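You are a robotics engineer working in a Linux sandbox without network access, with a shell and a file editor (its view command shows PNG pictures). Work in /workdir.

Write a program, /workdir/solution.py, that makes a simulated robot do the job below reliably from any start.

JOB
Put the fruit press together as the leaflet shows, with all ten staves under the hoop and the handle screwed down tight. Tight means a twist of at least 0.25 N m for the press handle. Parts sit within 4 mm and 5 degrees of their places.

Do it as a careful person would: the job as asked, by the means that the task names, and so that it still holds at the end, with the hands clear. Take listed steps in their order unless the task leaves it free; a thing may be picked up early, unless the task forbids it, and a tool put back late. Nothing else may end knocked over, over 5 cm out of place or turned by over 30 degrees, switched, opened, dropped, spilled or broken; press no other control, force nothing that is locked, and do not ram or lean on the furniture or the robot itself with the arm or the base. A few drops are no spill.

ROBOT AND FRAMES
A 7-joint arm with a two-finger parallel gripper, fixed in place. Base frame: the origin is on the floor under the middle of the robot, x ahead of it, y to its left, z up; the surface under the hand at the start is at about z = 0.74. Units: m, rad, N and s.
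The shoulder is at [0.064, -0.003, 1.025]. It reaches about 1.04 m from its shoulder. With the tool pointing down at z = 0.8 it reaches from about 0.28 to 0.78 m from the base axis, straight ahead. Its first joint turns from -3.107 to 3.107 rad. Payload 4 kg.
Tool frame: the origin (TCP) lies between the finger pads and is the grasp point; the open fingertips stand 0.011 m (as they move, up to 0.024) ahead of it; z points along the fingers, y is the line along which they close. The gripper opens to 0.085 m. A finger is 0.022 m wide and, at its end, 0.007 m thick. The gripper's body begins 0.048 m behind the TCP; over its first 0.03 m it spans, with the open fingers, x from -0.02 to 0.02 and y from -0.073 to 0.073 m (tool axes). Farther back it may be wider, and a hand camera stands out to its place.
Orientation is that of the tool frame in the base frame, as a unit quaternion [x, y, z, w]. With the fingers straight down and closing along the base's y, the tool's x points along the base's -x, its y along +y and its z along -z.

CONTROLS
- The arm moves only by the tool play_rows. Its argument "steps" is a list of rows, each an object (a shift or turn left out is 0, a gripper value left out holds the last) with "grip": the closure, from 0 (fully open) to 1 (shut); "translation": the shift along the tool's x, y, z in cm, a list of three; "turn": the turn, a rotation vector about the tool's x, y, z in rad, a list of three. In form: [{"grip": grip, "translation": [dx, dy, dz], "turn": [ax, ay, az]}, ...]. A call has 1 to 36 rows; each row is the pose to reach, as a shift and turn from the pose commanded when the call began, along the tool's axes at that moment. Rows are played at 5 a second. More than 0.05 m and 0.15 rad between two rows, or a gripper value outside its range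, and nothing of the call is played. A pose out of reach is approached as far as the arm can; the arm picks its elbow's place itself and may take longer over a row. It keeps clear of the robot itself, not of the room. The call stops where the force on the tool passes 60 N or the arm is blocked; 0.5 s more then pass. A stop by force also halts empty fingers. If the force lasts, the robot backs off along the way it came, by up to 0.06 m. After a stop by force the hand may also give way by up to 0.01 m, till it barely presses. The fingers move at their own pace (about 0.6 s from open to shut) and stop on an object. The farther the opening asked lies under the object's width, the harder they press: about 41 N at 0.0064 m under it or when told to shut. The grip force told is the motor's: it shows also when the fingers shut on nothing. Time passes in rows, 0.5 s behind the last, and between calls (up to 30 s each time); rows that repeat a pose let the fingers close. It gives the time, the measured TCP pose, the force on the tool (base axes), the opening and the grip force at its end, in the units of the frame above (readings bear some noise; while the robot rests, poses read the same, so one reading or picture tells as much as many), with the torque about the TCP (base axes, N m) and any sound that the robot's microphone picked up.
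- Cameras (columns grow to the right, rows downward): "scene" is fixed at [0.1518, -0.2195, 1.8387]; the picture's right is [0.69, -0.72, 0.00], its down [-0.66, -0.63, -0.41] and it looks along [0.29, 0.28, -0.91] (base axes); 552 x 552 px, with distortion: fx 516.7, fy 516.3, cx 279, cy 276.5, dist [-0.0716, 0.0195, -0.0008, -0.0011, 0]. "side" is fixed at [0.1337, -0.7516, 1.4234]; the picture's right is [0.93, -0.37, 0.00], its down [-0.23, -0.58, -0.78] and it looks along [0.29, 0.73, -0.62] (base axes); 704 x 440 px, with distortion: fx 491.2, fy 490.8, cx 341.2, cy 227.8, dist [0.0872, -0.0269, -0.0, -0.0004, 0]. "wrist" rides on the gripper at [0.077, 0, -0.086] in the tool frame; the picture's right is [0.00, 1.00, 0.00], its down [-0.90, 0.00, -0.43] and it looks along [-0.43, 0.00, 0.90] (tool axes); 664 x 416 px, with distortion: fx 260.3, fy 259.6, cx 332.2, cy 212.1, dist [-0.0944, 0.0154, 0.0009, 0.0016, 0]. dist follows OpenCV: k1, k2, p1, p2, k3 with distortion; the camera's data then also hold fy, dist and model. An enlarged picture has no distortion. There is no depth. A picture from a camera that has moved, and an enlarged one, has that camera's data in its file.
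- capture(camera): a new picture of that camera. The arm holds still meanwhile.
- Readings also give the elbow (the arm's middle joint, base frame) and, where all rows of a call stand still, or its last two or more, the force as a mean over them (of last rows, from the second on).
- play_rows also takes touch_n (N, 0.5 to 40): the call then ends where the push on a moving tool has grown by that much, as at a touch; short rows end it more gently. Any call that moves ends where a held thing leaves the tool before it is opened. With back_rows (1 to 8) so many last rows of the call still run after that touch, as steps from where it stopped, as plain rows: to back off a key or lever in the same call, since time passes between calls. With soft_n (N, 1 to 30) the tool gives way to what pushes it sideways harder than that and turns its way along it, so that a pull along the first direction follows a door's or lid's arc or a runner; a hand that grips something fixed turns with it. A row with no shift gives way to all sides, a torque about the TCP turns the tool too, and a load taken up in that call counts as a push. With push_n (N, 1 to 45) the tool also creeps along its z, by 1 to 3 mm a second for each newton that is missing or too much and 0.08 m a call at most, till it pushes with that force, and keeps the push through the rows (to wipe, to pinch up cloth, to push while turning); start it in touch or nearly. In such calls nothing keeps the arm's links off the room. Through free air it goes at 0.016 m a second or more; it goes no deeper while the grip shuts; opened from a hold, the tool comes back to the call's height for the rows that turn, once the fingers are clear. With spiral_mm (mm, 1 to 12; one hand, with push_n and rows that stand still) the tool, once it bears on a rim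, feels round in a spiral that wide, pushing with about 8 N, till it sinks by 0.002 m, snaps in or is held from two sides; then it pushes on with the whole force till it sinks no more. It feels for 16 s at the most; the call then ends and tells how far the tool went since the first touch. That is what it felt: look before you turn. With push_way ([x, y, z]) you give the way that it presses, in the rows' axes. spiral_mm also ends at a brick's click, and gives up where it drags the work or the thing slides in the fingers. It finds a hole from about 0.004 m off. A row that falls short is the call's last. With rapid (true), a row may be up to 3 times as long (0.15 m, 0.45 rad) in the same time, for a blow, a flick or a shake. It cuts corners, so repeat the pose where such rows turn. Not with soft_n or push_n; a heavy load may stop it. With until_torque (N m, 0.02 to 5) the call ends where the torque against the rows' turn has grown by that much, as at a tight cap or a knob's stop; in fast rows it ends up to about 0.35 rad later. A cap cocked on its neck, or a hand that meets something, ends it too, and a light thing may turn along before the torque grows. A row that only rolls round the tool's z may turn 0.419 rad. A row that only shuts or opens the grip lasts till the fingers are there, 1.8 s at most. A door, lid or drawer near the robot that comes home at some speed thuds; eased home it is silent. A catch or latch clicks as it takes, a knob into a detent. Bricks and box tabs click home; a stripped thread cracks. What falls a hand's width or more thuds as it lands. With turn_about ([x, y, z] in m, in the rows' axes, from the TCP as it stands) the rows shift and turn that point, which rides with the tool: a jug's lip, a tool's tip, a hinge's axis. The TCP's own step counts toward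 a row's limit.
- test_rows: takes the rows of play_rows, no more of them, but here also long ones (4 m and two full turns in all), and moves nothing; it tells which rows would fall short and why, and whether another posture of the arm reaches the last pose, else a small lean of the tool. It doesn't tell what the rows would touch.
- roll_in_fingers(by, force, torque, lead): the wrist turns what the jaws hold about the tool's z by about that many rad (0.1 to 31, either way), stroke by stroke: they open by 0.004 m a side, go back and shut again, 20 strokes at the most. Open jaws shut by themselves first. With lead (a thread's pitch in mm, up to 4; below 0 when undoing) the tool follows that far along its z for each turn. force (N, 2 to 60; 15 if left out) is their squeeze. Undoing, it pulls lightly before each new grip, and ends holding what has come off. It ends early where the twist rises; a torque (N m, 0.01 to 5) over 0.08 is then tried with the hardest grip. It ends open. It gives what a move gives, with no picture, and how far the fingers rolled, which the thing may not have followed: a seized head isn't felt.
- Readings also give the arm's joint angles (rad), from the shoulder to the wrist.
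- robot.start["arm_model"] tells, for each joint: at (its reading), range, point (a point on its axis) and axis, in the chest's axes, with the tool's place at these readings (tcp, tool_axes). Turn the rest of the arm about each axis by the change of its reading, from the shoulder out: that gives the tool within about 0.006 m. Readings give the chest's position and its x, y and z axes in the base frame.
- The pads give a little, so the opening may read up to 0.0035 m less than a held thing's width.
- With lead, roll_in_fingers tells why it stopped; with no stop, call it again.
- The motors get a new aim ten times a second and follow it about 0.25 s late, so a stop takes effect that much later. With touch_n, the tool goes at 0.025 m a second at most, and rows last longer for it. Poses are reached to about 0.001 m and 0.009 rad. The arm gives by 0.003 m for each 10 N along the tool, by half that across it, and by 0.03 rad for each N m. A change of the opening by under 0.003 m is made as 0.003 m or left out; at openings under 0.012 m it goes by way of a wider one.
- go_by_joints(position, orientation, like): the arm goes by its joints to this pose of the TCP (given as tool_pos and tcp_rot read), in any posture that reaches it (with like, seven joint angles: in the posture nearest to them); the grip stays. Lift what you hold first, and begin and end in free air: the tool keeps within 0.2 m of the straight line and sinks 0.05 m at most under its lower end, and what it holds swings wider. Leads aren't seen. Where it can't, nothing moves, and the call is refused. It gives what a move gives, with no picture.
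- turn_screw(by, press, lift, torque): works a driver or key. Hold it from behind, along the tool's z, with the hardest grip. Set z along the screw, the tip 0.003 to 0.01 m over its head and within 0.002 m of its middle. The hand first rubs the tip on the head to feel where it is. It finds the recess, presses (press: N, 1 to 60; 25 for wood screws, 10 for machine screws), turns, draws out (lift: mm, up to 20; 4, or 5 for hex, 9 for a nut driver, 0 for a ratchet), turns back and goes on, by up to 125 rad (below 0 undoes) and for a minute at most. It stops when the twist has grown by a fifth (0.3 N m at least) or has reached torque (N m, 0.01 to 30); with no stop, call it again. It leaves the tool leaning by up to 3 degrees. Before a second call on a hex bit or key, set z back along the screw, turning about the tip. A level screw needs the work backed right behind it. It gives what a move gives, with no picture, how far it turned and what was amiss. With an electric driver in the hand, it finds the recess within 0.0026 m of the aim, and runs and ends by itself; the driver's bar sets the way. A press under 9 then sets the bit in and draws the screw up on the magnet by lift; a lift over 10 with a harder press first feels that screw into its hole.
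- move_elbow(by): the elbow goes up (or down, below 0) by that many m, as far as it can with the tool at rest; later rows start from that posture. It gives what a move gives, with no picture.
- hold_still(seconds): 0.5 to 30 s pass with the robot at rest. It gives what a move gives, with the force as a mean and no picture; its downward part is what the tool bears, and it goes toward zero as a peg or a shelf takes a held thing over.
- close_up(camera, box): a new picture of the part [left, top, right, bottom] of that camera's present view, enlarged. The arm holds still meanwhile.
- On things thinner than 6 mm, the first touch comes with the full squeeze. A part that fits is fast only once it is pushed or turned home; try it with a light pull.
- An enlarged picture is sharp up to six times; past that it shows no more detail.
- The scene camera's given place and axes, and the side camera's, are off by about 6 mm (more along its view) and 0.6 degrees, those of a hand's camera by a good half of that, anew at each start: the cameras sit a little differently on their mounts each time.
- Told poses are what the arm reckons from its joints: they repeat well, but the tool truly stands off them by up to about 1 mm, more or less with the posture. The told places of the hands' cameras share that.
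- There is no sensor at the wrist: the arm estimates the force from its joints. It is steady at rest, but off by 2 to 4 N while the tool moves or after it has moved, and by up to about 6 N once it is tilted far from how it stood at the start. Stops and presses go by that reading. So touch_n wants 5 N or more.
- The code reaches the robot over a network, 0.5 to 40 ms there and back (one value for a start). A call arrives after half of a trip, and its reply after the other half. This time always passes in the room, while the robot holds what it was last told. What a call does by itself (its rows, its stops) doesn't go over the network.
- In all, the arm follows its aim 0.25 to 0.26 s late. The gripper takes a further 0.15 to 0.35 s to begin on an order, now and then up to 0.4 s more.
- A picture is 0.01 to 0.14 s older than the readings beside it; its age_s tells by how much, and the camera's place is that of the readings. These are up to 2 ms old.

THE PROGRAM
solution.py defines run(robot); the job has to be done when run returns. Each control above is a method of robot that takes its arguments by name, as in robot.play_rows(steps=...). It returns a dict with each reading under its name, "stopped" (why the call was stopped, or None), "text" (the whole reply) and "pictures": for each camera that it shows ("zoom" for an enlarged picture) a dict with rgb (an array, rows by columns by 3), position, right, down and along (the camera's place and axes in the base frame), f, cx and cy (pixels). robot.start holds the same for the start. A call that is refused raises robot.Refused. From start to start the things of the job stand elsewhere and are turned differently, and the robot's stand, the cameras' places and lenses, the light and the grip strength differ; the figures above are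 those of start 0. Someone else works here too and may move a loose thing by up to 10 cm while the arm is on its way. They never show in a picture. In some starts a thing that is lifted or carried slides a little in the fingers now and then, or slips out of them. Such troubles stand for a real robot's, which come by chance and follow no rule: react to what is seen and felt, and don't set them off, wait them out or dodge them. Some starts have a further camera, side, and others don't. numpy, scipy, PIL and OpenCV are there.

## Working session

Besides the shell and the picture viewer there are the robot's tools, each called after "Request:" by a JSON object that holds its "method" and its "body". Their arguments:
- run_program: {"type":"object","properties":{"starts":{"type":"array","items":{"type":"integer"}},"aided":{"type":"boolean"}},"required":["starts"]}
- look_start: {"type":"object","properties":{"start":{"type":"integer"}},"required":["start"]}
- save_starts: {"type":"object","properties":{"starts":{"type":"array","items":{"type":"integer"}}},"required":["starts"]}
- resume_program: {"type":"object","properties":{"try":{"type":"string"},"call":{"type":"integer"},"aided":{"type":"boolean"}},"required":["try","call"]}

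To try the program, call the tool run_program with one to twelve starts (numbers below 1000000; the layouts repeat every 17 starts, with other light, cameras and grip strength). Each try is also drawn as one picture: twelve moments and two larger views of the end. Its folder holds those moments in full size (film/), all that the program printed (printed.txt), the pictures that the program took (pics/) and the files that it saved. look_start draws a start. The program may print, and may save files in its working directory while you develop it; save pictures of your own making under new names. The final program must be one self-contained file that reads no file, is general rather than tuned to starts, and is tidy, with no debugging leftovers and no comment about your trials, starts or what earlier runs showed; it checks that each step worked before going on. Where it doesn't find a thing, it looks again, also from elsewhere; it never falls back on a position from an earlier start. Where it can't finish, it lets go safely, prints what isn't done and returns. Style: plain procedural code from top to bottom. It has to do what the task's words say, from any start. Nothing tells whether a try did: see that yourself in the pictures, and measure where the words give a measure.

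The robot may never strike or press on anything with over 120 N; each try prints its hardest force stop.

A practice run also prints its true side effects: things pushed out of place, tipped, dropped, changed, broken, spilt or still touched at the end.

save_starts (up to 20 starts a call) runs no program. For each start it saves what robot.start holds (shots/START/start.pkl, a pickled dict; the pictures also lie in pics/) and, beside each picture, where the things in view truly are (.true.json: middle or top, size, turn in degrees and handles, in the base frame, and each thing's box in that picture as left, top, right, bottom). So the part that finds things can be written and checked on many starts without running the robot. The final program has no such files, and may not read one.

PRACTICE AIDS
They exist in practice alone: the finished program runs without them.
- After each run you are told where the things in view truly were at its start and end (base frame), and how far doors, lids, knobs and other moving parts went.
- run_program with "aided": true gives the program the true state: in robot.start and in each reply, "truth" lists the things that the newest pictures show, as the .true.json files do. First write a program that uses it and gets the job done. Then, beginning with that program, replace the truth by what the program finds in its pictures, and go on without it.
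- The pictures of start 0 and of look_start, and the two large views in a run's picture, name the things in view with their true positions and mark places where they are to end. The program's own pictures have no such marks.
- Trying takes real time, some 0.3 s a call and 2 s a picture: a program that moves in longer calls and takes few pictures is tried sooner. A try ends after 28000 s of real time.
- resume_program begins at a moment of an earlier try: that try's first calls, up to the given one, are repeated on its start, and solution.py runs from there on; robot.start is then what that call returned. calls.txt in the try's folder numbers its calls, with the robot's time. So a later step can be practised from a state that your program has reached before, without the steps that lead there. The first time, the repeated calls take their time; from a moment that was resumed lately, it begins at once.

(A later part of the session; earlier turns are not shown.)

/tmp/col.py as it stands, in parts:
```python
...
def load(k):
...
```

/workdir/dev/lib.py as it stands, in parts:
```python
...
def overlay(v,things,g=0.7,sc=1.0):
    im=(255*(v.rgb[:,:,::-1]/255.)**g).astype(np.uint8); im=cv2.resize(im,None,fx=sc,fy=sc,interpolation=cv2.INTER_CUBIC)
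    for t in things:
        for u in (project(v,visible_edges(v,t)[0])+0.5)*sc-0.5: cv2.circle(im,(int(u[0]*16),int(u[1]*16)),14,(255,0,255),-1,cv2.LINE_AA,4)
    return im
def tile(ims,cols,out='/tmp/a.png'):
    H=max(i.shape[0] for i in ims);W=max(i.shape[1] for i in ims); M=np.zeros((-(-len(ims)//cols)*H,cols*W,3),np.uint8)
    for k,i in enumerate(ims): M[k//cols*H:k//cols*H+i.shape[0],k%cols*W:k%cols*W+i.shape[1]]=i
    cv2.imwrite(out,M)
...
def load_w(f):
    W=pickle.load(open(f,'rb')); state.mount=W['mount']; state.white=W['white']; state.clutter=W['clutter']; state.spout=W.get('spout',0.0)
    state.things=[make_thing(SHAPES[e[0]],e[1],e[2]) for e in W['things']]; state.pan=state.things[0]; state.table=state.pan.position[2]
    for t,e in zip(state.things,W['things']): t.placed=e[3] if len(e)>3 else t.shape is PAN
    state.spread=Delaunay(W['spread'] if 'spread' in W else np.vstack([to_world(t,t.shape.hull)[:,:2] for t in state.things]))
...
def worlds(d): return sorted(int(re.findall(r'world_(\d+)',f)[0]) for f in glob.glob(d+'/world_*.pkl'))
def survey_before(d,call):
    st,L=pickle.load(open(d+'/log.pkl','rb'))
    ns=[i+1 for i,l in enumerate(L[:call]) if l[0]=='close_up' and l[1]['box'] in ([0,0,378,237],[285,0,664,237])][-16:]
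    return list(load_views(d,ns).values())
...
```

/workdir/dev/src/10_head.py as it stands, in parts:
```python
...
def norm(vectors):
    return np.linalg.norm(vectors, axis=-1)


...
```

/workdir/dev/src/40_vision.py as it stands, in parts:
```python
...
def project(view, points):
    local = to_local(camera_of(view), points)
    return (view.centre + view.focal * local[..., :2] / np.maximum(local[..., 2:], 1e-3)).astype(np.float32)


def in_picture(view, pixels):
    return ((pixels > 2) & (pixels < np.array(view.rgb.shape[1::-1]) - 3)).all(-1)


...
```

Request:
{"method": "run_program", "body": {"starts": [100,101,102,103,104,105,106,107,108,109], "aided": true}}

```text
start 100: the simulator could not run this start; take another

start 101: the simulator could not run this start; take another

start 102: the program ran to its end; ended at 1607 s after 650 calls; force stops 0; side effects: none; picture: runs/016_start102/film.png
truly, at the start (base frame, m): oak stave middle [0.476, 0.119, 0.787], turned -102.0 degrees; oak stave middle [0.594, 0.093, 0.787], turned 155.0 degrees; oak stave middle [0.658, 0.478, 0.787], turned -50.0 degrees; oak stave middle [0.498, 0.077, 0.787], turned 139.0 degrees; oak stave middle [0.321, 0.097, 0.787], turned -152.0 degrees; oak stave middle [0.343, -0.013, 0.787], turned -26.0 degrees; oak stave middle [0.423, 0.108, 0.787], turned -145.0 degrees; oak stave middle [0.678, 0.128, 0.787], turned 52.0 degrees; oak stave middle [0.356, 0.048, 0.787], turned 109.0 degrees; oak stave middle [0.403, 0.221, 0.787], turned 113.0 degrees; drain plate middle [0.462, -0.344, 0.749], turned 169.0 degrees; pressing disc middle [0.691, -0.235, 0.754], turned -68.0 degrees; pressure block middle [0.27, 0.364, 0.752], turned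 20.0 degrees; pressure block middle [0.683, 0.224, 0.752], turned 164.0 degrees; basket hoop middle [0.756, -0.049, 0.749], turned 9.0 degrees; thrust collar middle [0.318, -0.085, 0.746], turned -91.0 degrees
truly, at the end (base frame, m): oak stave middle [0.476, 0.119, 0.787], turned -102.0 degrees; oak stave middle [0.481, -0.239, 0.787], turned 30.0 degrees; oak stave middle [0.658, 0.478, 0.787], turned -50.0 degrees; oak stave middle [0.498, 0.077, 0.787], turned 139.0 degrees; oak stave middle [0.321, 0.097, 0.787], turned -152.0 degrees; oak stave middle [0.343, -0.013, 0.787], turned -26.0 degrees; oak stave middle [0.423, 0.108, 0.787], turned -145.0 degrees; oak stave middle [0.678, 0.128, 0.787], turned 52.0 degrees; oak stave middle [0.356, 0.048, 0.787], turned 109.0 degrees; oak stave middle [0.403, 0.221, 0.787], turned 113.0 degrees; drain plate middle [0.522, -0.049, 0.808], turned 169.0 degrees; pressing disc middle [0.522, -0.049, 0.831], turned -53.0 degrees; pressure block middle [0.522, -0.05, 0.857], turned 20.0 degrees; pressure block middle [0.652, 0.031, 0.766], turned 136.0 degrees; basket hoop middle [0.757, -0.049, 0.749], turned 9.0 degrees; thrust collar middle [0.318, -0.085, 0.746], turned -91.0 degrees
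Setback: the fingers did not close on the pressing disc.
Setback: the pressing disc has slipped from the grip.
Setback: the block has slipped from the grip.
Setback: the stave has slipped from the grip.
Setback: no block is to be seen where the hand can get at it.
Setback: no block is to be seen where the hand can get at it.
Setback: no block is to be seen where the hand can get at it.
Not done: fit block, fit stave, fit stave, fit stave, fit stave, fit stave, fit stave, fit stave, fit stave, fit stave, fit stave, fit hoop, fit collar, fit handle, tighten handle
real 3928 cpu 542

start 103: the program ran to its end; ended at 1712 s after 665 calls; force stops 0; side effects: none; picture: runs/016_start103/film.png
truly, at the start (base frame, m): oak stave middle [0.313, 0.121, 0.787], turned 23.0 degrees; oak stave middle [0.342, 0.01, 0.787], turned -72.0 degrees; oak stave middle [0.709, 0.109, 0.787], turned 144.0 degrees; oak stave middle [0.534, 0.508, 0.787], turned -100.0 degrees; oak stave middle [0.597, 0.499, 0.787], turned -158.0 degrees; oak stave middle [0.639, 0.229, 0.787], turned 173.0 degrees; oak stave middle [0.639, 0.377, 0.787], turned -176.0 degrees; oak stave middle [0.714, 0.306, 0.787], turned 110.0 degrees; oak stave middle [0.348, 0.069, 0.787], turned 65.0 degrees; oak stave middle [0.322, 0.349, 0.787], turned -30.0 degrees; drain plate middle [0.43, -0.338, 0.749], turned -107.0 degrees; pressing disc middle [0.697, -0.338, 0.754], turned -151.0 degrees; pressure block middle [0.522, 0.429, 0.752], turned 67.0 degrees; pressure block middle [0.714, 0.435, 0.752], turned 70.0 degrees; basket hoop middle [0.779, -0.102, 0.749], turned -100.0 degrees; thrust collar middle [0.475, -0.453, 0.746], turned -116.0 degrees
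truly, at the end (base frame, m): oak stave middle [0.313, 0.121, 0.787], turned 23.0 degrees; oak stave middle [0.342, 0.01, 0.787], turned -72.0 degrees; oak stave middle [0.709, 0.109, 0.787], turned 144.0 degrees; oak stave middle [0.534, 0.508, 0.787], turned -100.0 degrees; oak stave middle [0.589, 0.569, 0.746], turned 108.0 degrees; oak stave middle [0.639, 0.229, 0.787], turned 173.0 degrees; oak stave middle [0.639, 0.377, 0.787], turned -176.0 degrees; oak stave middle [0.714, 0.306, 0.787], turned 110.0 degrees; oak stave middle [0.348, 0.069, 0.787], turned 65.0 degrees; oak stave middle [0.322, 0.349, 0.787], turned -30.0 degrees; drain plate middle [0.523, -0.1, 0.808], turned -106.0 degrees; pressing disc middle [0.522, -0.1, 0.831], turned -166.0 degrees; pressure block middle [0.668, 0.453, 0.766], turned 154.0 degrees; pressure block middle [0.522, -0.1, 0.857], turned 56.0 degrees; basket hoop middle [0.779, -0.102, 0.749], turned -100.0 degrees; thrust collar middle [0.475, -0.453, 0.746], turned -116.0 degrees
Setback: the block has slipped from the grip.
Setback: the block has slipped from the grip.
Setback: no block is to be seen where the hand can get at it.
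Setback: no block is to be seen where the hand can get at it.
Setback: no block is to be seen where the hand can get at it.
Setback: no block is to be seen where the hand can get at it.
Setback: no block is to be seen where the hand can get at it.
Not done: fit block, fit stave, fit stave, fit stave, fit stave, fit stave, fit stave, fit stave, fit stave, fit stave, fit stave, fit hoop, fit collar, fit handle, tighten handle
real 4145 cpu 615

start 104: the simulator could not run this start; take another

start 105: the simulator could not run this start; take another

start 106: the simulator could not run this start; take another

start 107: the program ran to its end; ended at 2297 s after 981 calls; force stops 0; side effects: none; picture: runs/016_start107/film.png
truly, at the start (base frame, m): oak stave middle [0.609, 0.405, 0.787], turned -55.0 degrees; oak stave middle [0.343, 0.005, 0.787], turned -45.0 degrees; oak stave middle [0.416, 0.377, 0.787], turned 75.0 degrees; oak stave middle [0.712, 0.421, 0.787], turned 20.0 degrees; oak stave middle [0.636, 0.041, 0.787], turned -118.0 degrees; oak stave middle [0.663, 0.216, 0.787], turned -135.0 degrees; oak stave middle [0.65, 0.09, 0.787], turned 121.0 degrees; oak stave middle [0.529, 0.056, 0.787], turned -15.0 degrees; oak stave middle [0.584, 0.482, 0.787], turned 5.0 degrees; oak stave middle [0.338, 0.394, 0.787], turned -5.0 degrees; drain plate middle [0.518, -0.3, 0.749], turned 19.0 degrees; pressing disc middle [0.735, -0.3, 0.754], turned 135.0 degrees; pressure block middle [0.528, 0.448, 0.752], turned 15.0 degrees; pressure block middle [0.643, 0.305, 0.752], turned 108.0 degrees; basket hoop middle [0.802, -0.073, 0.749], turned -3.0 degrees; thrust collar middle [0.619, -0.474, 0.746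], turned 149.0 degrees
truly, at the end (base frame, m): oak stave middle [0.44, -0.017, 0.746], turned -145.0 degrees; oak stave middle [0.343, 0.005, 0.787], turned -45.0 degrees; oak stave middle [0.416, 0.377, 0.787], turned 75.0 degrees; oak stave middle [0.484, -0.151, 0.831], turned -126.0 degrees; oak stave middle [0.636, 0.041, 0.787], turned -118.0 degrees; oak stave middle [0.46, -0.28, 0.787], turned -120.0 degrees; oak stave middle [0.503, -0.18, 0.85], turned 77.0 degrees; oak stave middle [0.529, 0.056, 0.787], turned -15.0 degrees; oak stave middle [0.584, 0.482, 0.787], turned 5.0 degrees; oak stave middle [0.521, -0.04, 0.835], turned -90.0 degrees; drain plate middle [0.522, -0.1, 0.808], turned 18.0 degrees; pressing disc middle [0.522, -0.101, 0.831], turned 128.0 degrees; pressure block middle [0.522, -0.101, 0.881], turned -5.0 degrees; pressure block middle [0.522, -0.101, 0.857], turned 132.0 degrees; basket hoop middle [0.802, -0.073, 0.749], turned -3.0 degrees; thrust collar middle [0.619, -0.474, 0.746], turned 149.0 degrees
Setback: the stave has slipped from the grip.
Setback: the arm was stopped on its way.
Setback: the arm was stopped on its way.
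Setback: the arm was stopped on its way.
Setback: the stave has slipped from the grip.
Setback: the stave does not go into its place.
Setback: the arm was stopped on its way.
Setback: the stave has slipped from the grip.
Setback: the stave does not go into its place.
Not done: fit stave, fit stave, fit stave, fit stave, fit stave, fit stave, fit stave, fit stave, fit stave, fit hoop, fit collar, fit handle, tighten handle
real 5470 cpu 746

start 108: the program ran to its end; ended at 1853 s after 749 calls; force stops 0; side effects: none; picture: runs/016_start108/film.png
truly, at the start (base frame, m): oak stave middle [0.442, -0.012, 0.787], turned -50.0 degrees; oak stave middle [0.47, 0.086, 0.787], turned 17.0 degrees; oak stave middle [0.68, 0.383, 0.787], turned -23.0 degrees; oak stave middle [0.568, 0.456, 0.787], turned 71.0 degrees; oak stave middle [0.581, 0.117, 0.787], turned -145.0 degrees; oak stave middle [0.653, 0.163, 0.787], turned 153.0 degrees; oak stave middle [0.529, 0.084, 0.787], turned -139.0 degrees; oak stave middle [0.41, 0.054, 0.787], turned 35.0 degrees; oak stave middle [0.397, 0.417, 0.787], turned -97.0 degrees; oak stave middle [0.7, 0.484, 0.787], turned -164.0 degrees; drain plate middle [0.431, -0.232, 0.749], turned -163.0 degrees; pressing disc middle [0.682, -0.276, 0.754], turned 5.0 degrees; pressure block middle [0.373, 0.291, 0.752], turned -113.0 degrees; pressure block middle [0.438, 0.494, 0.752], turned 144.0 degrees; basket hoop middle [0.812, -0.04, 0.749], turned -88.0 degrees; thrust collar middle [0.511, -0.338, 0.746], turned 155.0 degrees
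truly, at the end (base frame, m): oak stave middle [0.533, 0.004, 0.83], turned -54.0 degrees; oak stave middle [0.48, 0.355, 0.746], turned 167.0 degrees; oak stave middle [0.68, 0.383, 0.787], turned -23.0 degrees; oak stave middle [0.572, -0.116, 0.83], turned 90.0 degrees; oak stave middle [0.611, 0.004, 0.83], turned -126.0 degrees; oak stave middle [0.509, -0.03, 0.83], turned 162.0 degrees; oak stave middle [0.533, -0.103, 0.83], turned -126.0 degrees; oak stave middle [0.509, -0.07, 0.83], turned 18.0 degrees; oak stave middle [0.572, 0.016, 0.83], turned -90.0 degrees; oak stave middle [0.7, 0.484, 0.787], turned -164.0 degrees; drain plate middle [0.572, -0.049, 0.808], turned -164.0 degrees; pressing disc middle [0.572, -0.051, 0.831], turned 20.0 degrees; pressure block middle [0.572, -0.05, 0.857], turned -159.0 degrees; pressure block middle [0.572, -0.05, 0.881], turned 99.0 degrees; basket hoop middle [0.812, -0.04, 0.749], turned -88.0 degrees; thrust collar middle [0.511, -0.338, 0.746], turned 155.0 degrees
Setback: the pressing disc is not where it was seen.
Setback: the stave has slipped from the grip.
Setback: the stave has slipped from the grip.
Setback: the stave has slipped from the grip.
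Setback: the stave has slipped from the grip.
Setback: the stave has slipped from the grip.
Setback: the fingers did not close on the stave.
Setback: the stave has slipped from the grip.
Setback: the stave has slipped from the grip.
Not done: fit stave, fit stave, fit stave, fit hoop, fit collar, fit handle, tighten handle
real 4739 cpu 804

start 109: the simulator could not run this start; take another
```

```bash
cd /workdir; free -m; ls runs | grep 016; for s in 100 101 104 105 106 109; do ls runs/016_start$s 2>/dev/null | head -5; done; for s in 102 103; do echo "== $s"; grep -E "INJECT|TROUBLE|confirm|plan |stopped" runs/016_start$s/dbg.txt | tr -s ' ' | cut -c1-150 | head -60; done
```

```text
               total        used        free      shared  buff/cache   available
Mem:            3984         304        3715          13         175        3679
Swap:              0           0           0
016_start100
016_start101
016_start102
016_start103
016_start104
016_start105
016_start106
016_start107
016_start108
016_start109
dbg.txt
pics
printed.txt
solution.py
states.pkl
dbg.txt
pics
printed.txt
solution.py
states.pkl
dbg.txt
pics
printed.txt
solution.py
states.pkl
dbg.txt
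pics
printed.txt
solution.py
states.pkl
dbg.txt
pics
printed.txt
solution.py
states.pkl
dbg.txt
pics
printed.txt
solution.py
states.pkl
== 102
 40 54.0 plan drain plate press 0.84 lean 0.5 0.5 gap 0.0 width 0.03
 57 112.2 plan pressing disc press 0.64 lean 0.0 0.0 gap 0.02 width 0.04
 62 129.8 TROUBLE the fingers did not close on the pressing disc [ 0.6881 -0.2342 0.7802] 0.0 None
 91 157.7 plan pressing disc press 0.66 lean 0.0 0.0 gap 0.02 width 0.04
 98 170.1 INJECT pressing disc 1 2 13 [0.6275, -0.1653, 0.9883] thud
 99 175.1 TROUBLE the pressing disc has slipped from the grip [ 0.6268 -0.1649 0.9897] 0.0 None
132 231.1 confirm hoop [ 0.7563 -0.0499 0.7496] [0. 0. 1.] True 0.76 0.79
136 242.9 confirm pressing disc [ 0.6274 -0.165 0.7541] [0. 0. 1.] True 0.86 0.89
141 259.1 confirm block [0.6838 0.2228 0.7521] [0. 0. 1.] True 0.82 0.9
146 270.6 confirm block [0.2706 0.3649 0.7521] [0. 0. 1.] True 0.82 0.91
152 287.8 confirm collar [ 0.3178 -0.0858 0.7461] [0. 0. 1.] True 0.9 0.78
157 308.1 confirm stave [0.6586 0.4775 0.7876] [0. 0. 1.] True 0.9 0.9
161 317.3 confirm stave [0.6783 0.1271 0.7876] [0. 0. 1.] True 0.88 0.96
166 328.5 confirm stave [0.4039 0.221 0.7876] [0. 0. 1.] True 0.88 0.99
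171 340.2 confirm stave [0.4239 0.108 0.7876] [0. 0. 1.] True 0.86 0.99
177 356.9 confirm stave [0.321 0.0966 0.7876] [0. 0. 1.] True 0.85 0.98
182 369.1 confirm stave [0.4767 0.1185 0.7876] [0. 0. 1.] True 0.84 0.97
186 378.3 confirm stave [0.595 0.0928 0.7876] [0. 0. 1.] True 0.84 0.94
192 394.0 confirm stave [ 0.343 -0.0138 0.7876] [0. 0. 1.] True 0.81 0.99
198 411.4 confirm stave [0.3561 0.048 0.7876] [0. 0. 1.] True 0.79 0.96
203 423.4 confirm stave [0.4984 0.0767 0.7876] [0. 0. 1.] True 0.74 0.89
203 423.4 plan pressing disc press 0.67 lean 0.0 0.0 gap 0.02 width 0.04
220 461.6 plan block press 0.22 lean 0.0 0.0 gap 0.004 width 0.052
238 500.6 plan block press 0.09 lean 0.0 0.0 gap 0.0 width 0.052
246 515.3 INJECT block 1 10 19 [0.559, -0.0044, 0.9889] thud, thud
247 520.7 TROUBLE the block has slipped from the grip [ 0.5602 -0.0041 0.9896] 0.0 None
280 592.1 confirm block [0.6521 0.0302 0.7667] [-0.8636 0.503 0.033 ] False 0.77 0.82
280 592.1 confirm block [0.6522 0.0304 0.7675] [-0.9816 -0.19 0.0168] False 0.72 0.82
280 592.1 confirm block [0.6532 0.0317 0.7681] [-0.3147 -0.9449 0.0906] False 0.62 0.72
284 631.7 confirm stave [0.5472 0.1164 0.7446] [ 0.9991 -0.0376 0.0203] False 0.77 0.81
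284 631.7 confirm stave [0.5472 0.1164 0.7447] [-0.9991 0.0379 0.0176] False 0.78 0.81
284 631.7 confirm stave [0.5472 0.1164 0.7447] [-0.9991 0.0377 0.0188] False 0.76 0.81
284 631.7 confirm stave [0.5452 0.1172 0.7551] [-0.9971 -0.0741 0.015 ] False 0.71 0.73
284 631.7 confirm stave [0.5473 0.1164 0.7445] [ 0.9991 -0.0369 0.0186] False 0.79 0.82
284 631.7 confirm stave [0.5472 0.1164 0.7447] [-0.9991 0.038 0.0197] False 0.83 0.81
284 631.7 confirm stave [0.5473 0.1164 0.7445] [ 0.9992 -0.0365 0.0187] False 0.78 0.82
284 631.7 confirm stave [0.5469 0.1162 0.745 ] [ 0.9998 0.0121 -0.0188] False 0.75 0.85
284 631.7 confirm stave [0.5453 0.1173 0.7547] [-0.9987 0.0501 -0.0125] False 0.69 0.7
284 631.7 confirm stave [0.5472 0.1164 0.7445] [-0.9992 -0.0367 -0.0182] False 0.79 0.82
284 631.7 confirm stave [0.5465 0.1169 0.749 ] [ 0.9903 -0.0206 0.1376] False 0.73 0.76
284 631.7 confirm stave [0.5472 0.1164 0.7446] [ 0.9992 -0.0366 0.0181] False 0.81 0.81
284 631.7 confirm stave [0.5452 0.1172 0.755 ] [0.9973 0.0724 0.0122] False 0.69 0.73
284 631.7 confirm stave [0.5453 0.1172 0.7549] [0.9972 0.0738 0.0117] False 0.72 0.73
284 631.7 confirm stave [0.5465 0.1169 0.7489] [ 0.9902 -0.0216 0.1376] False 0.74 0.75
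284 631.7 confirm stave [0.5473 0.1164 0.7445] [ 0.9992 -0.0361 0.0194] False 0.79 0.81
284 631.7 confirm stave [0.5472 0.1164 0.7446] [ 0.9992 -0.037 0.0176] False 0.77 0.82
284 631.7 confirm stave [0.5472 0.1164 0.7446] [ 0.9991 0.0375 -0.0182] False 0.79 0.82
284 631.7 confirm stave [0.5472 0.1164 0.7445] [ 0.9992 0.0366 -0.0167] False 0.79 0.82
284 631.7 confirm stave [0.5472 0.1164 0.7445] [ 0.9991 -0.0368 0.019 ] False 0.79 0.81
284 631.7 confirm stave [0.5463 0.1167 0.7492] [0.9906 0.0188 0.1356] False 0.73 0.75
284 631.7 confirm stave [0.5472 0.1164 0.7447] [-0.9992 0.0373 0.0168] False 0.79 0.81
284 631.7 confirm stave [0.5465 0.1169 0.7489] [ 0.9898 -0.0225 0.1408] False 0.72 0.76
284 631.7 confirm stave [0.5472 0.1164 0.7445] [ 0.9992 0.0368 -0.0166] False 0.79 0.82
284 631.7 confirm stave [0.5464 0.1169 0.749 ] [ 0.9903 -0.0197 0.1377] False 0.73 0.76
284 631.7 confirm stave [0.5472 0.1164 0.7446] [-0.9991 0.0379 0.0163] False 0.77 0.81
284 631.7 confirm stave [0.5453 0.1172 0.7549] [-0.9975 -0.0692 0.0147] False 0.69 0.73
284 631.7 confirm stave [0.547 0.1165 0.7443] [ 0.9994 -0.0344 -0.0036] False 0.67 0.83
284 631.7 confirm stave [0.5473 0.1164 0.7445] [-0.9992 -0.0365 -0.0181] False 0.79 0.82
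284 631.7 confirm stave [0.5494 0.1154 0.7404] [ 0.9928 -0.0254 0.1174] False 0.65 0.71
284 631.7 confirm stave [0.5466 0.1162 0.7461] [-1. 0. 0.] True 0.79 0.73
== 103
 40 54.5 plan drain plate press 0.84 lean 0.5 0.5 gap 0.0 width 0.03
 57 112.6 plan pressing disc press 0.69 lean 0.5 0.5 gap 0.0 width 0.04
 74 143.4 plan block press 0.31 lean 0.0 0.0 gap 0.004 width 0.052
 82 159.5 INJECT block 1 6 20 [0.5709, 0.2824, 0.9899] None
 83 165.4 TROUBLE the block has slipped from the grip [0.5707 0.2812 0.9892] 0.0 None
112 192.1 plan block press 0.28 lean 0.1 0.1 gap 0.004 width 0.052
119 203.7 INJECT block 1 7 20 [0.5494, 0.31, 0.9891] thud
120 208.5 TROUBLE the block has slipped from the grip [0.5498 0.3099 0.9886] 0.0 None
154 265.9 confirm hoop [ 0.7794 -0.1034 0.7496] [0. 0. 1.] True 0.79 0.88
158 278.3 confirm handle [0.6517 0.128 0.7531] [0. 0. 1.] True 0.86 0.88
162 288.9 confirm block [0.7172 0.4314 0.7521] [0. 0. 1.] True 0.86 0.78
166 308.7 confirm stave [0.6401 0.3754 0.7876] [0. 0. 1.] True 0.91 0.92
170 317.6 confirm stave [0.6396 0.2268 0.7876] [0. 0. 1.] True 0.91 0.94
174 327.5 confirm stave [0.5349 0.5058 0.7876] [0. 0. 1.] True 0.89 0.94
178 337.1 confirm stave [0.7087 0.1066 0.7876] [0. 0. 1.] True 0.88 0.96
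182 346.8 confirm stave [0.7143 0.3035 0.7876] [0. 0. 1.] True 0.88 0.95
187 358.0 confirm stave [0.3226 0.3465 0.7876] [0. 0. 1.] True 0.86 0.86
193 373.8 confirm stave [0.3138 0.1192 0.7876] [0. 0. 1.] True 0.82 0.96
199 391.0 confirm stave [0.3426 0.0092 0.7876] [0. 0. 1.] True 0.82 0.99
205 410.2 confirm stave [0.3491 0.0682 0.7876] [0. 0. 1.] True 0.81 0.86
210 448.4 confirm block [0.5884 0.677 0.8589] [-0.6678 -0.4173 0.6164] False 0.67 0.38
210 448.4 confirm block [0.5912 0.6751 0.8609] [-0.7686 -0.1431 0.6235] False 0.71 0.38
210 448.4 confirm block [0.5877 0.6621 0.8742] [0.6126 0.4737 0.6327] False 0.66 0.26
210 448.4 confirm block [0.5969 0.671 0.8623] [-0.4757 -0.5404 0.6941] False 0.71 0.28
210 448.4 confirm block [0.5844 0.6726 0.8637] [-0.6601 -0.417 0.6248] False 0.64 0.29
210 448.4 confirm block [0.5816 0.6641 0.8694] [0.5066 0.5104 0.6949] False 0.62 0.32
214 456.4 confirm block [0.5391 0.6628 0.8755] [-0.3029 0.8552 0.4206] False 0.62 0.36
214 456.4 confirm block [0.5233 0.6615 0.8786] [-0.3042 -0.8369 0.4551] False 0.7 0.46
214 456.4 confirm block [0.5464 0.6606 0.8806] [-0.8672 0.1663 0.4693] False 0.67 0.42
214 456.4 confirm block [0.5327 0.6694 0.8614] [0.8188 0.3972 0.4145] False 0.66 0.38
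214 456.4 confirm block [0.5335 0.6691 0.8619] [0.9016 0.1138 0.4174] False 0.68 0.36
214 456.4 confirm block [0.5384 0.661 0.8797] [-0.8823 -0.055 0.4674] False 0.66 0.42
214 456.4 confirm block [0.5208 0.663 0.8751] [0.8695 0.2613 0.4192] False 0.65 0.45
214 456.4 confirm block [0.5379 0.6627 0.8764] [-0.8858 -0.1422 0.4418] False 0.63 0.41
218 464.8 confirm block [0.5697 0.6589 0.8787] [0.325 0.6589 0.6784] False 0.66 0.21
218 464.8 confirm block [0.5569 0.6581 0.8761] [ 0.8707 -0.0594 0.4882] False 0.63 0.27
218 464.8 confirm block [0.571 0.6678 0.8582] [ 0.8591 -0.2626 0.4393] False 0.66 0.31
218 464.8 confirm block [0.5648 0.6612 0.8694] [-0.7779 -0.3391 0.5291] False 0.62 0.32
218 464.8 confirm block [0.5527 0.6686 0.8568] [0.5001 0.7481 0.4361] False 0.67 0.34
218 464.8 confirm block [0.563 0.668 0.8548] [ 0.9148 -0.1157 0.3871] False 0.68 0.19
218 464.8 confirm block [0.5633 0.6569 0.8791] [-0.851 -0.1024 0.5151] False 0.62 0.31
218 464.8 confirm block [0.5577 0.6566 0.8795] [0.8179 0.2603 0.5131] False 0.63 0.3
218 464.8 confirm block [0.5743 0.6563 0.8819] [ 0.8212 -0.047 0.5687] False 0.66 0.24
218 464.8 confirm block [0.5734 0.66 0.8712] [-0.7147 0.4472 0.5377] False 0.63 0.26
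218 464.8 confirm block [0.5724 0.6656 0.8715] [ 0.5723 -0.46 0.6789] False 0.67 0.31
222 474.4 confirm block [0.5864 0.6591 0.8752] [-0.7071 0.1505 0.691 ] False 0.65 0.29
222 474.4 confirm block [0.5858 0.6591 0.8757] [-0.8032 -0.0659 0.5921] False 0.65 0.23
226 482.2 confirm block [0.5546 0.6605 0.8736] [ 0.6965 -0.5704 0.4354] False 0.62 0.37
226 482.2 confirm block [0.5571 0.6589 0.8767] [0.8878 0.1395 0.4386] False 0.64 0.33
230 519.8 confirm stave [0.5896 0.5659 0.7469] [0.9999 0.0123 0.0012] False 0.83 0.93
230 519.8 confirm stave [0.5897 0.5659 0.7467] [ 0.9999 0.0099 -0.0025] False 0.83 0.93
230 519.8 confirm stave [0.5914 0.5663 0.7513] [-0.8814 -0.4647 0.0851] False 0.68 0.69
230 519.8 confirm stave [0.5915 0.5672 0.7434] [0.9687 0.1937 0.1551] False 0.72 0.77
230 519.8 confirm stave [0.5903 0.5651 0.7481] [-0.952 -0.2056 0.2269] False 0.65 0.68
230 519.8 confirm stave [0.5906 0.567 0.7441] [0.989 0.0411 0.142 ] False 0.65 0.79
230 519.8 confirm stave [0.5914 0.5671 0.744 ] [0.9582 0.248 0.1427] False 0.68 0.74
230 519.8 confirm stave [0.5895 0.5659 0.7538] [0.947 0.2944 0.1287] False 0.69 0.75
230 519.8 confirm stave [0.5896 0.5659 0.7471] [-0.9999 -0.0145 0.0082] False 0.73 0.9
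230 519.8 confirm stave [0.5909 0.566 0.7525] [-0.9029 -0.4279 0.0396] False 0.68 0.69
230 519.8 confirm stave [0.5896 0.5659 0.7471] [-0.9999 -0.0153 0.0077] False 0.81 0.91
```

```bash
cd /workdir && for s in 100 101 104 105 106 109; do echo "== $s"; grep -E "INJECT|TROUBLE" runs/016_start$s/dbg.txt | tr -s ' ' | cut -c1-130; tail -1 runs/016_start$s/dbg.txt | tr -s ' '| cut -c1-130; done; dmesg 2>/dev/null | tail -3; for s in 102 103; do echo "== $s"; grep -E "INJECT|TROUBLE|plan |stopped" runs/016_start$s/dbg.txt | tr -s ' ' | cut -c1-130 | tail -n +7; done
```

```text
== 100
 60 123.8 TROUBLE the pressing disc is not where it was seen [ 0.569 -0.3068 0.8195] 0.0511 None
 88 148.6 pressing disc 0.015 [0.89 0.44 0.3 0.27 0.25]
== 101
 47 92.6 INJECT drain plate 1 9 14 [0.5629, -0.2018, 0.9885] None
 48 97.6 TROUBLE the drain plate has slipped from the grip [ 0.5629 -0.2022 0.9887] 0.0 None
 77 122.6 drain plate 0.003 [0.41 0.19 0.17 0.15 0.1 ]
== 104
 63 124.4 INJECT pressing disc 0 1 6 [0.6627, -0.418, 0.8086] None
 64 127.6 TROUBLE the pressing disc has slipped from the grip [ 0.6628 -0.4182 0.8082] 0.0 None
 93 154.0 block 0.023 [0.85 0.84 0.51 0.42 0.36 0.34 0.33]
== 105
 47 95.7 INJECT drain plate 0 3 6 [0.5053, -0.3017, 0.8036] None
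 48 99.3 TROUBLE the drain plate has slipped from the grip [ 0.5053 -0.3018 0.8036] 0.0 None
 77 126.5 world saved
== 106
 71 168.6 INJECT pressing disc 2 0 2 [0.5653, -0.0464, 0.9663] thud
 72 171.9 TROUBLE the pressing disc has slipped from the grip [ 0.5653 -0.0463 0.9663] 0.0 None
101 197.6 handle 0.015 [0.84 0.38 0.22]
== 109
 48 94.6 INJECT drain plate 1 6 17 [0.4474, -0.2395, 0.989] thud
 49 99.0 TROUBLE the drain plate has slipped from the grip [ 0.4469 -0.2399 0.9894] 0.0 None
 78 124.9 world saved
== 102
203 423.4 plan pressing disc press 0.67 lean 0.0 0.0 gap 0.02 width 0.04
220 461.6 plan block press 0.22 lean 0.0 0.0 gap 0.004 width 0.052
238 500.6 plan block press 0.09 lean 0.0 0.0 gap 0.0 width 0.052
246 515.3 INJECT block 1 10 19 [0.559, -0.0044, 0.9889] thud, thud
247 520.7 TROUBLE the block has slipped from the grip [ 0.5602 -0.0041 0.9896] 0.0 None
284 631.7 plan stave [0.3598 0.3741 0.7461] 0.85 lean 0.02 0.0 gap 0.0 width 0.032
292 655.9 INJECT stave 2 0 6 [0.3468, 0.3814, 0.9234] thud
293 659.1 TROUBLE the stave has slipped from the grip [0.3467 0.3818 0.9237] 0.0 None
393 948.6 plan stave [ 0.48 -0.24 0.8351] 1.16 lean 0.81 0.77 gap 0.0 width 0.032
412 1000.1 TROUBLE no block is to be seen where the hand can get at it [ 0.464 -0.2494 0.8216] 0.0409 None
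538 1313.4 TROUBLE no block is to be seen where the hand can get at it [0.5305 0.1426 1.0203] 0.0851 None
646 1597.2 TROUBLE no block is to be seen where the hand can get at it [0.531 0.1434 1.0199] 0.0851 None
== 103
119 203.7 INJECT block 1 7 20 [0.5494, 0.31, 0.9891] thud
120 208.5 TROUBLE the block has slipped from the grip [0.5498 0.3099 0.9886] 0.0 None
230 519.8 plan block press 1.04 lean 0.3 0.3 gap 0.0 width 0.052
248 557.9 TROUBLE no block is to be seen where the hand can get at it [ 0.5177 -0.0995 0.9274] 0.0608 None
297 697.8 TROUBLE no block is to be seen where the hand can get at it [0.3739 0.5117 1.0197] 0.0853 None
406 1007.9 TROUBLE no block is to be seen where the hand can get at it [0.374 0.5103 1.0197] 0.0853 None
533 1350.2 TROUBLE no block is to be seen where the hand can get at it [0.3749 0.5119 1.0192] 0.0853 None
661 1701.9 TROUBLE no block is to be seen where the hand can get at it [0.3745 0.5112 1.0197] 0.0853 None
```

```bash
cd /workdir && for s in 107 108; do echo "== $s"; grep -E "INJECT|TROUBLE|plan stave|stopped" runs/016_start$s/dbg.txt | tr -s ' ' | cut -c1-130 ; done
```

```text
== 107
109 197.7 plan stave press 0.04 lean 0.0 0.0 gap 0.0 width 0.012
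117 217.6 INJECT stave 1 5 20 [0.5768, 0.2915, 1.0449] thud
118 221.7 TROUBLE the stave has slipped from the grip [0.5775 0.2918 1.0441] 0.0 None
155 302.4 plan stave [ 0.4512 -0.3578 0.7466] 0.25 lean 0.01 0.0 gap 0.0 width 0.032
172 337.6 plan stave [0.44 0.06 0.8356] 1.3 lean 0.7 0.87 gap 0.0 width 0.032
180 356.4 TROUBLE the arm was stopped on its way [0.4788 0.023 1.0452] 0.032 None
 [call 189 stopped: stopped in row 4: the force on the tool changed by as much as was asked; the commanded pose now lies on the ro
279 609.6 plan stave [ 0.46 -0.28 0.8356] 1.42 lean 0.6 0.97 gap 0.0 width 0.032
288 635.9 TROUBLE the arm was stopped on its way [ 0.5981 -0.0738 1.0447] 0.0324 None
408 939.5 plan stave [ 0.44 -0.24 0.8356] 1.44 lean 0.7 0.87 gap 0.0 width 0.032
416 967.3 TROUBLE the arm was stopped on its way [ 0.4598 -0.2826 1.0445] 0.032 None
527 1238.8 plan stave press 0.23 lean 0.0 0.0 gap 0.0 width 0.012
544 1276.2 plan stave press 0.26 lean 0.0 0.0 gap 0.0 width 0.012
552 1291.7 INJECT stave 1 17 20 [0.5217, -0.0355, 1.0457] thud
553 1297.8 TROUBLE the stave has slipped from the grip [ 0.5218 -0.0353 1.0457] 0.0 None
600 1401.6 plan stave press 0.07 lean 0.0 0.0 gap 0.0 width 0.012
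 [call 611 stopped: stopped in row 15: the force on the tool changed by as much as was asked; the commanded pose now lies on the r
 [call 615 stopped: stopped in row 7: the force on the tool changed by as much as was asked; the commanded pose now lies on the ro
 [call 619 stopped: stopped in row 7: the force on the tool changed by as much as was asked; the commanded pose now lies on the ro
 [call 623 stopped: stopped in row 8: the force on the tool changed by as much as was asked; the commanded pose now lies on the ro
 [call 627 stopped: stopped in row 9: the force on the tool changed by as much as was asked; the commanded pose now lies on the ro
 [call 631 stopped: stopped in row 6: the force on the tool changed by as much as was asked; the commanded pose now lies on the ro
632 1456.8 TROUBLE the stave does not go into its place [ 0.5225 -0.0336 0.966 ] 0.012 None
726 1690.8 TROUBLE the arm was stopped on its way [0.3078 0.5466 1.0202] 0.0852 None
825 1942.6 plan stave press 0.18 lean 0.1 0.1 gap 0.0 width 0.012
833 1962.4 INJECT stave 1 7 16 [0.5188, -0.1064, 1.0443] thud
834 1966.8 TROUBLE the stave has slipped from the grip [ 0.5187 -0.1069 1.0443] 0.0 None
933 2217.4 plan stave press 0.14 lean 0.0 0.0 gap 0.0 width 0.012
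 [call 944 stopped: stopped in row 14: the force on the tool changed by as much as was asked; the commanded pose now lies on the r
 [call 948 stopped: stopped in row 7: the force on the tool changed by as much as was asked; the commanded pose now lies on the ro
 [call 952 stopped: stopped in row 8: the force on the tool changed by as much as was asked; the commanded pose now lies on the ro
 [call 956 stopped: stopped in row 8: the force on the tool changed by as much as was asked; the commanded pose now lies on the ro
 [call 960 stopped: stopped in row 7: the force on the tool changed by as much as was asked; the commanded pose now lies on the ro
 [call 964 stopped: stopped in row 7: the force on the tool changed by as much as was asked; the commanded pose now lies on the ro
965 2273.7 TROUBLE the stave does not go into its place [ 0.5223 -0.0328 0.9655] 0.012 None
== 108
 64 168.8 TROUBLE the pressing disc is not where it was seen [ 0.6824 -0.2738 0.8197] 0.0516 None
158 370.6 plan stave press 0.09 lean 0.0 0.0 gap 0.0 width 0.012
165 384.4 INJECT stave 0 2 6 [0.3943, 0.4177, 0.8743] None
166 387.7 TROUBLE the stave has slipped from the grip [0.3943 0.4178 0.8745] 0.0 None
195 420.4 plan stave press 0.09 lean 0.0 0.0 gap 0.0 width 0.012
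212 481.7 plan stave press 0.12 lean 0.0 0.0 gap 0.0 width 0.012
219 494.8 INJECT stave 1 3 13 [0.4717, -0.0062, 1.044] thud
220 498.2 TROUBLE the stave has slipped from the grip [ 0.4718 -0.0063 1.0438] 0.0 None
257 606.6 plan stave press 0.11 lean 0.0 0.0 gap 0.0 width 0.012
273 642.0 plan stave press 0.13 lean 0.0 0.0 gap 0.0 width 0.012
289 673.2 plan stave press 0.18 lean 0.0 0.0 gap 0.0 width 0.012
306 705.1 plan stave press 0.19 lean 0.0 0.0 gap 0.0 width 0.012
323 735.6 plan stave press 0.12 lean 0.0 0.0 gap 0.0 width 0.012
331 749.8 INJECT stave 1 16 20 [0.5941, -0.0494, 1.0443] thud, thud
332 755.9 TROUBLE the stave has slipped from the grip [ 0.5952 -0.0492 1.045 ] 0.0 None
373 903.0 plan stave [0.4 0.34 0.7398] 1.62 lean 0.62 0.97 gap 0.0 width 0.032
390 941.4 plan stave press 0.06 lean 0.0 0.0 gap 0.0 width 0.012
408 975.4 plan stave press 0.16 lean 0.0 0.0 gap 0.0 width 0.012
424 1003.3 plan stave press 0.22 lean 0.0 0.0 gap 0.0 width 0.012
431 1014.8 INJECT stave 1 5 16 [0.5546, 0.0402, 1.0437] thud
432 1019.0 TROUBLE the stave has slipped from the grip [0.5547 0.0402 1.0437] 0.0 None
467 1096.9 plan stave [0.4155 0.3284 0.7458] 0.22 lean 0.05 0.0 gap 0.0 width 0.032
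475 1115.7 INJECT stave 1 7 20 [0.4209, 0.1597, 1.0445] thud
476 1122.3 TROUBLE the stave has slipped from the grip [0.4209 0.1609 1.0439] 0.0 None
556 1362.4 plan stave [0.4 0.34 0.8348] 1.28 lean 0.76 0.97 gap 0.0 width 0.032
562 1384.3 TROUBLE the fingers did not close on the stave [0.403 0.1317 0.7753] 0.0 None
633 1567.8 plan stave [0.4155 0.3284 0.7458] 0.28 lean 0.0 0.0 gap 0.0 width 0.032
641 1587.4 INJECT stave 1 8 20 [0.3882, 0.2143, 1.0433] thud
642 1593.5 TROUBLE the stave has slipped from the grip [0.3878 0.2156 1.0431] 0.0 None
717 1789.7 plan stave [0.4155 0.3284 0.7458] 0.39 lean 0.12 0.2 gap 0.0 width 0.032
735 1826.4 plan stave [ 0.48 -0.22 0.7398] 1.17 lean 0.6 0.97 gap 0.0 width 0.032
743 1843.5 INJECT stave 1 10 20 [0.4961, 0.2109, 1.0433] thud
744 1849.0 TROUBLE the stave has slipped from the grip [0.4963 0.2104 1.0435] 0.0 None
```

```bash
cd /workdir/dev && cat >> lib.py <<'EOF'
def crop(v,p,things=(),h=70,sc=2):
    u=project(v,np.array(p))
    if not in_picture(v,u): return None
    h2=int(h*v.focal/457); s2=sc*h/h2
    im=overlay(v,things,sc=s2); im=cv2.copyMakeBorder(im,h*sc,h*sc,h*sc,h*sc,0); u=(u*s2).astype(int)
    return im[u[1]:u[1]+2*h*sc,u[0]:u[0]+2*h*sc]
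def crops(V,p,things=(),n=5,**k):
    V=sorted(V,key=lambda v:norm(project(v,np.array(p))-np.array(v.rgb.shape[1::-1])/2))
    c=[x for x in (crop(v,p,things,**k) for v in V) if x is not None]
    return (c+[c[0]*0]*n)[:n]
def truth_at(d,call):
    st,L=pickle.load(open(d+'/log.pkl','rb')); T={}
    for l in L[max(call-28,0):call]:
        for k,e in enumerate(l[2].get('truth') or []): T[(e['name'] if 'name' in e else e['what'],tuple(np.round(e['middle'],3)))]=e
    return T
EOF
cat > /tmp/f2.py <<'EOF'
exec(open('/workdir/dev/lib.py').read())
ims=[]
for s,c,p in ((102,280,[0.652,0.031,0.766]),(103,230,[0.668,0.453,0.766]),(107,600,[0.521,-0.04,0.835]),(107,933,[0.503,-0.18,0.85])):
    d=f'/workdir/runs/016_start{s}'; w=min(x for x in worlds(d) if x>=c)
    load_w(d+f'/world_{w}.pkl'); V=survey_before(d,w)
    ims+=crops(V,p,h=80)
tile(ims,5)
st,L=pickle.load(open(d+'/log.pkl','rb')); print([l[2]['truth'][:2] for l in L if l[2].get('truth')][-1])
EOF
python3 /tmp/f2.py
```

```text
[{'name': 'oak stave', 'centre': [0.44, -0.017, 0.746], 'size': [0.012, 0.032, 0.095], 'yaw': -145.0, 'tilt': 90, 'foot_top_z': [0.74, 0.752]}, {'name': 'oak stave', 'centre': [0.343, 0.005, 0.787], 'size': [0.012, 0.032, 0.095], 'yaw': -45.0, 'tilt': 0, 'foot_top_z': [0.74, 0.835]}]
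```

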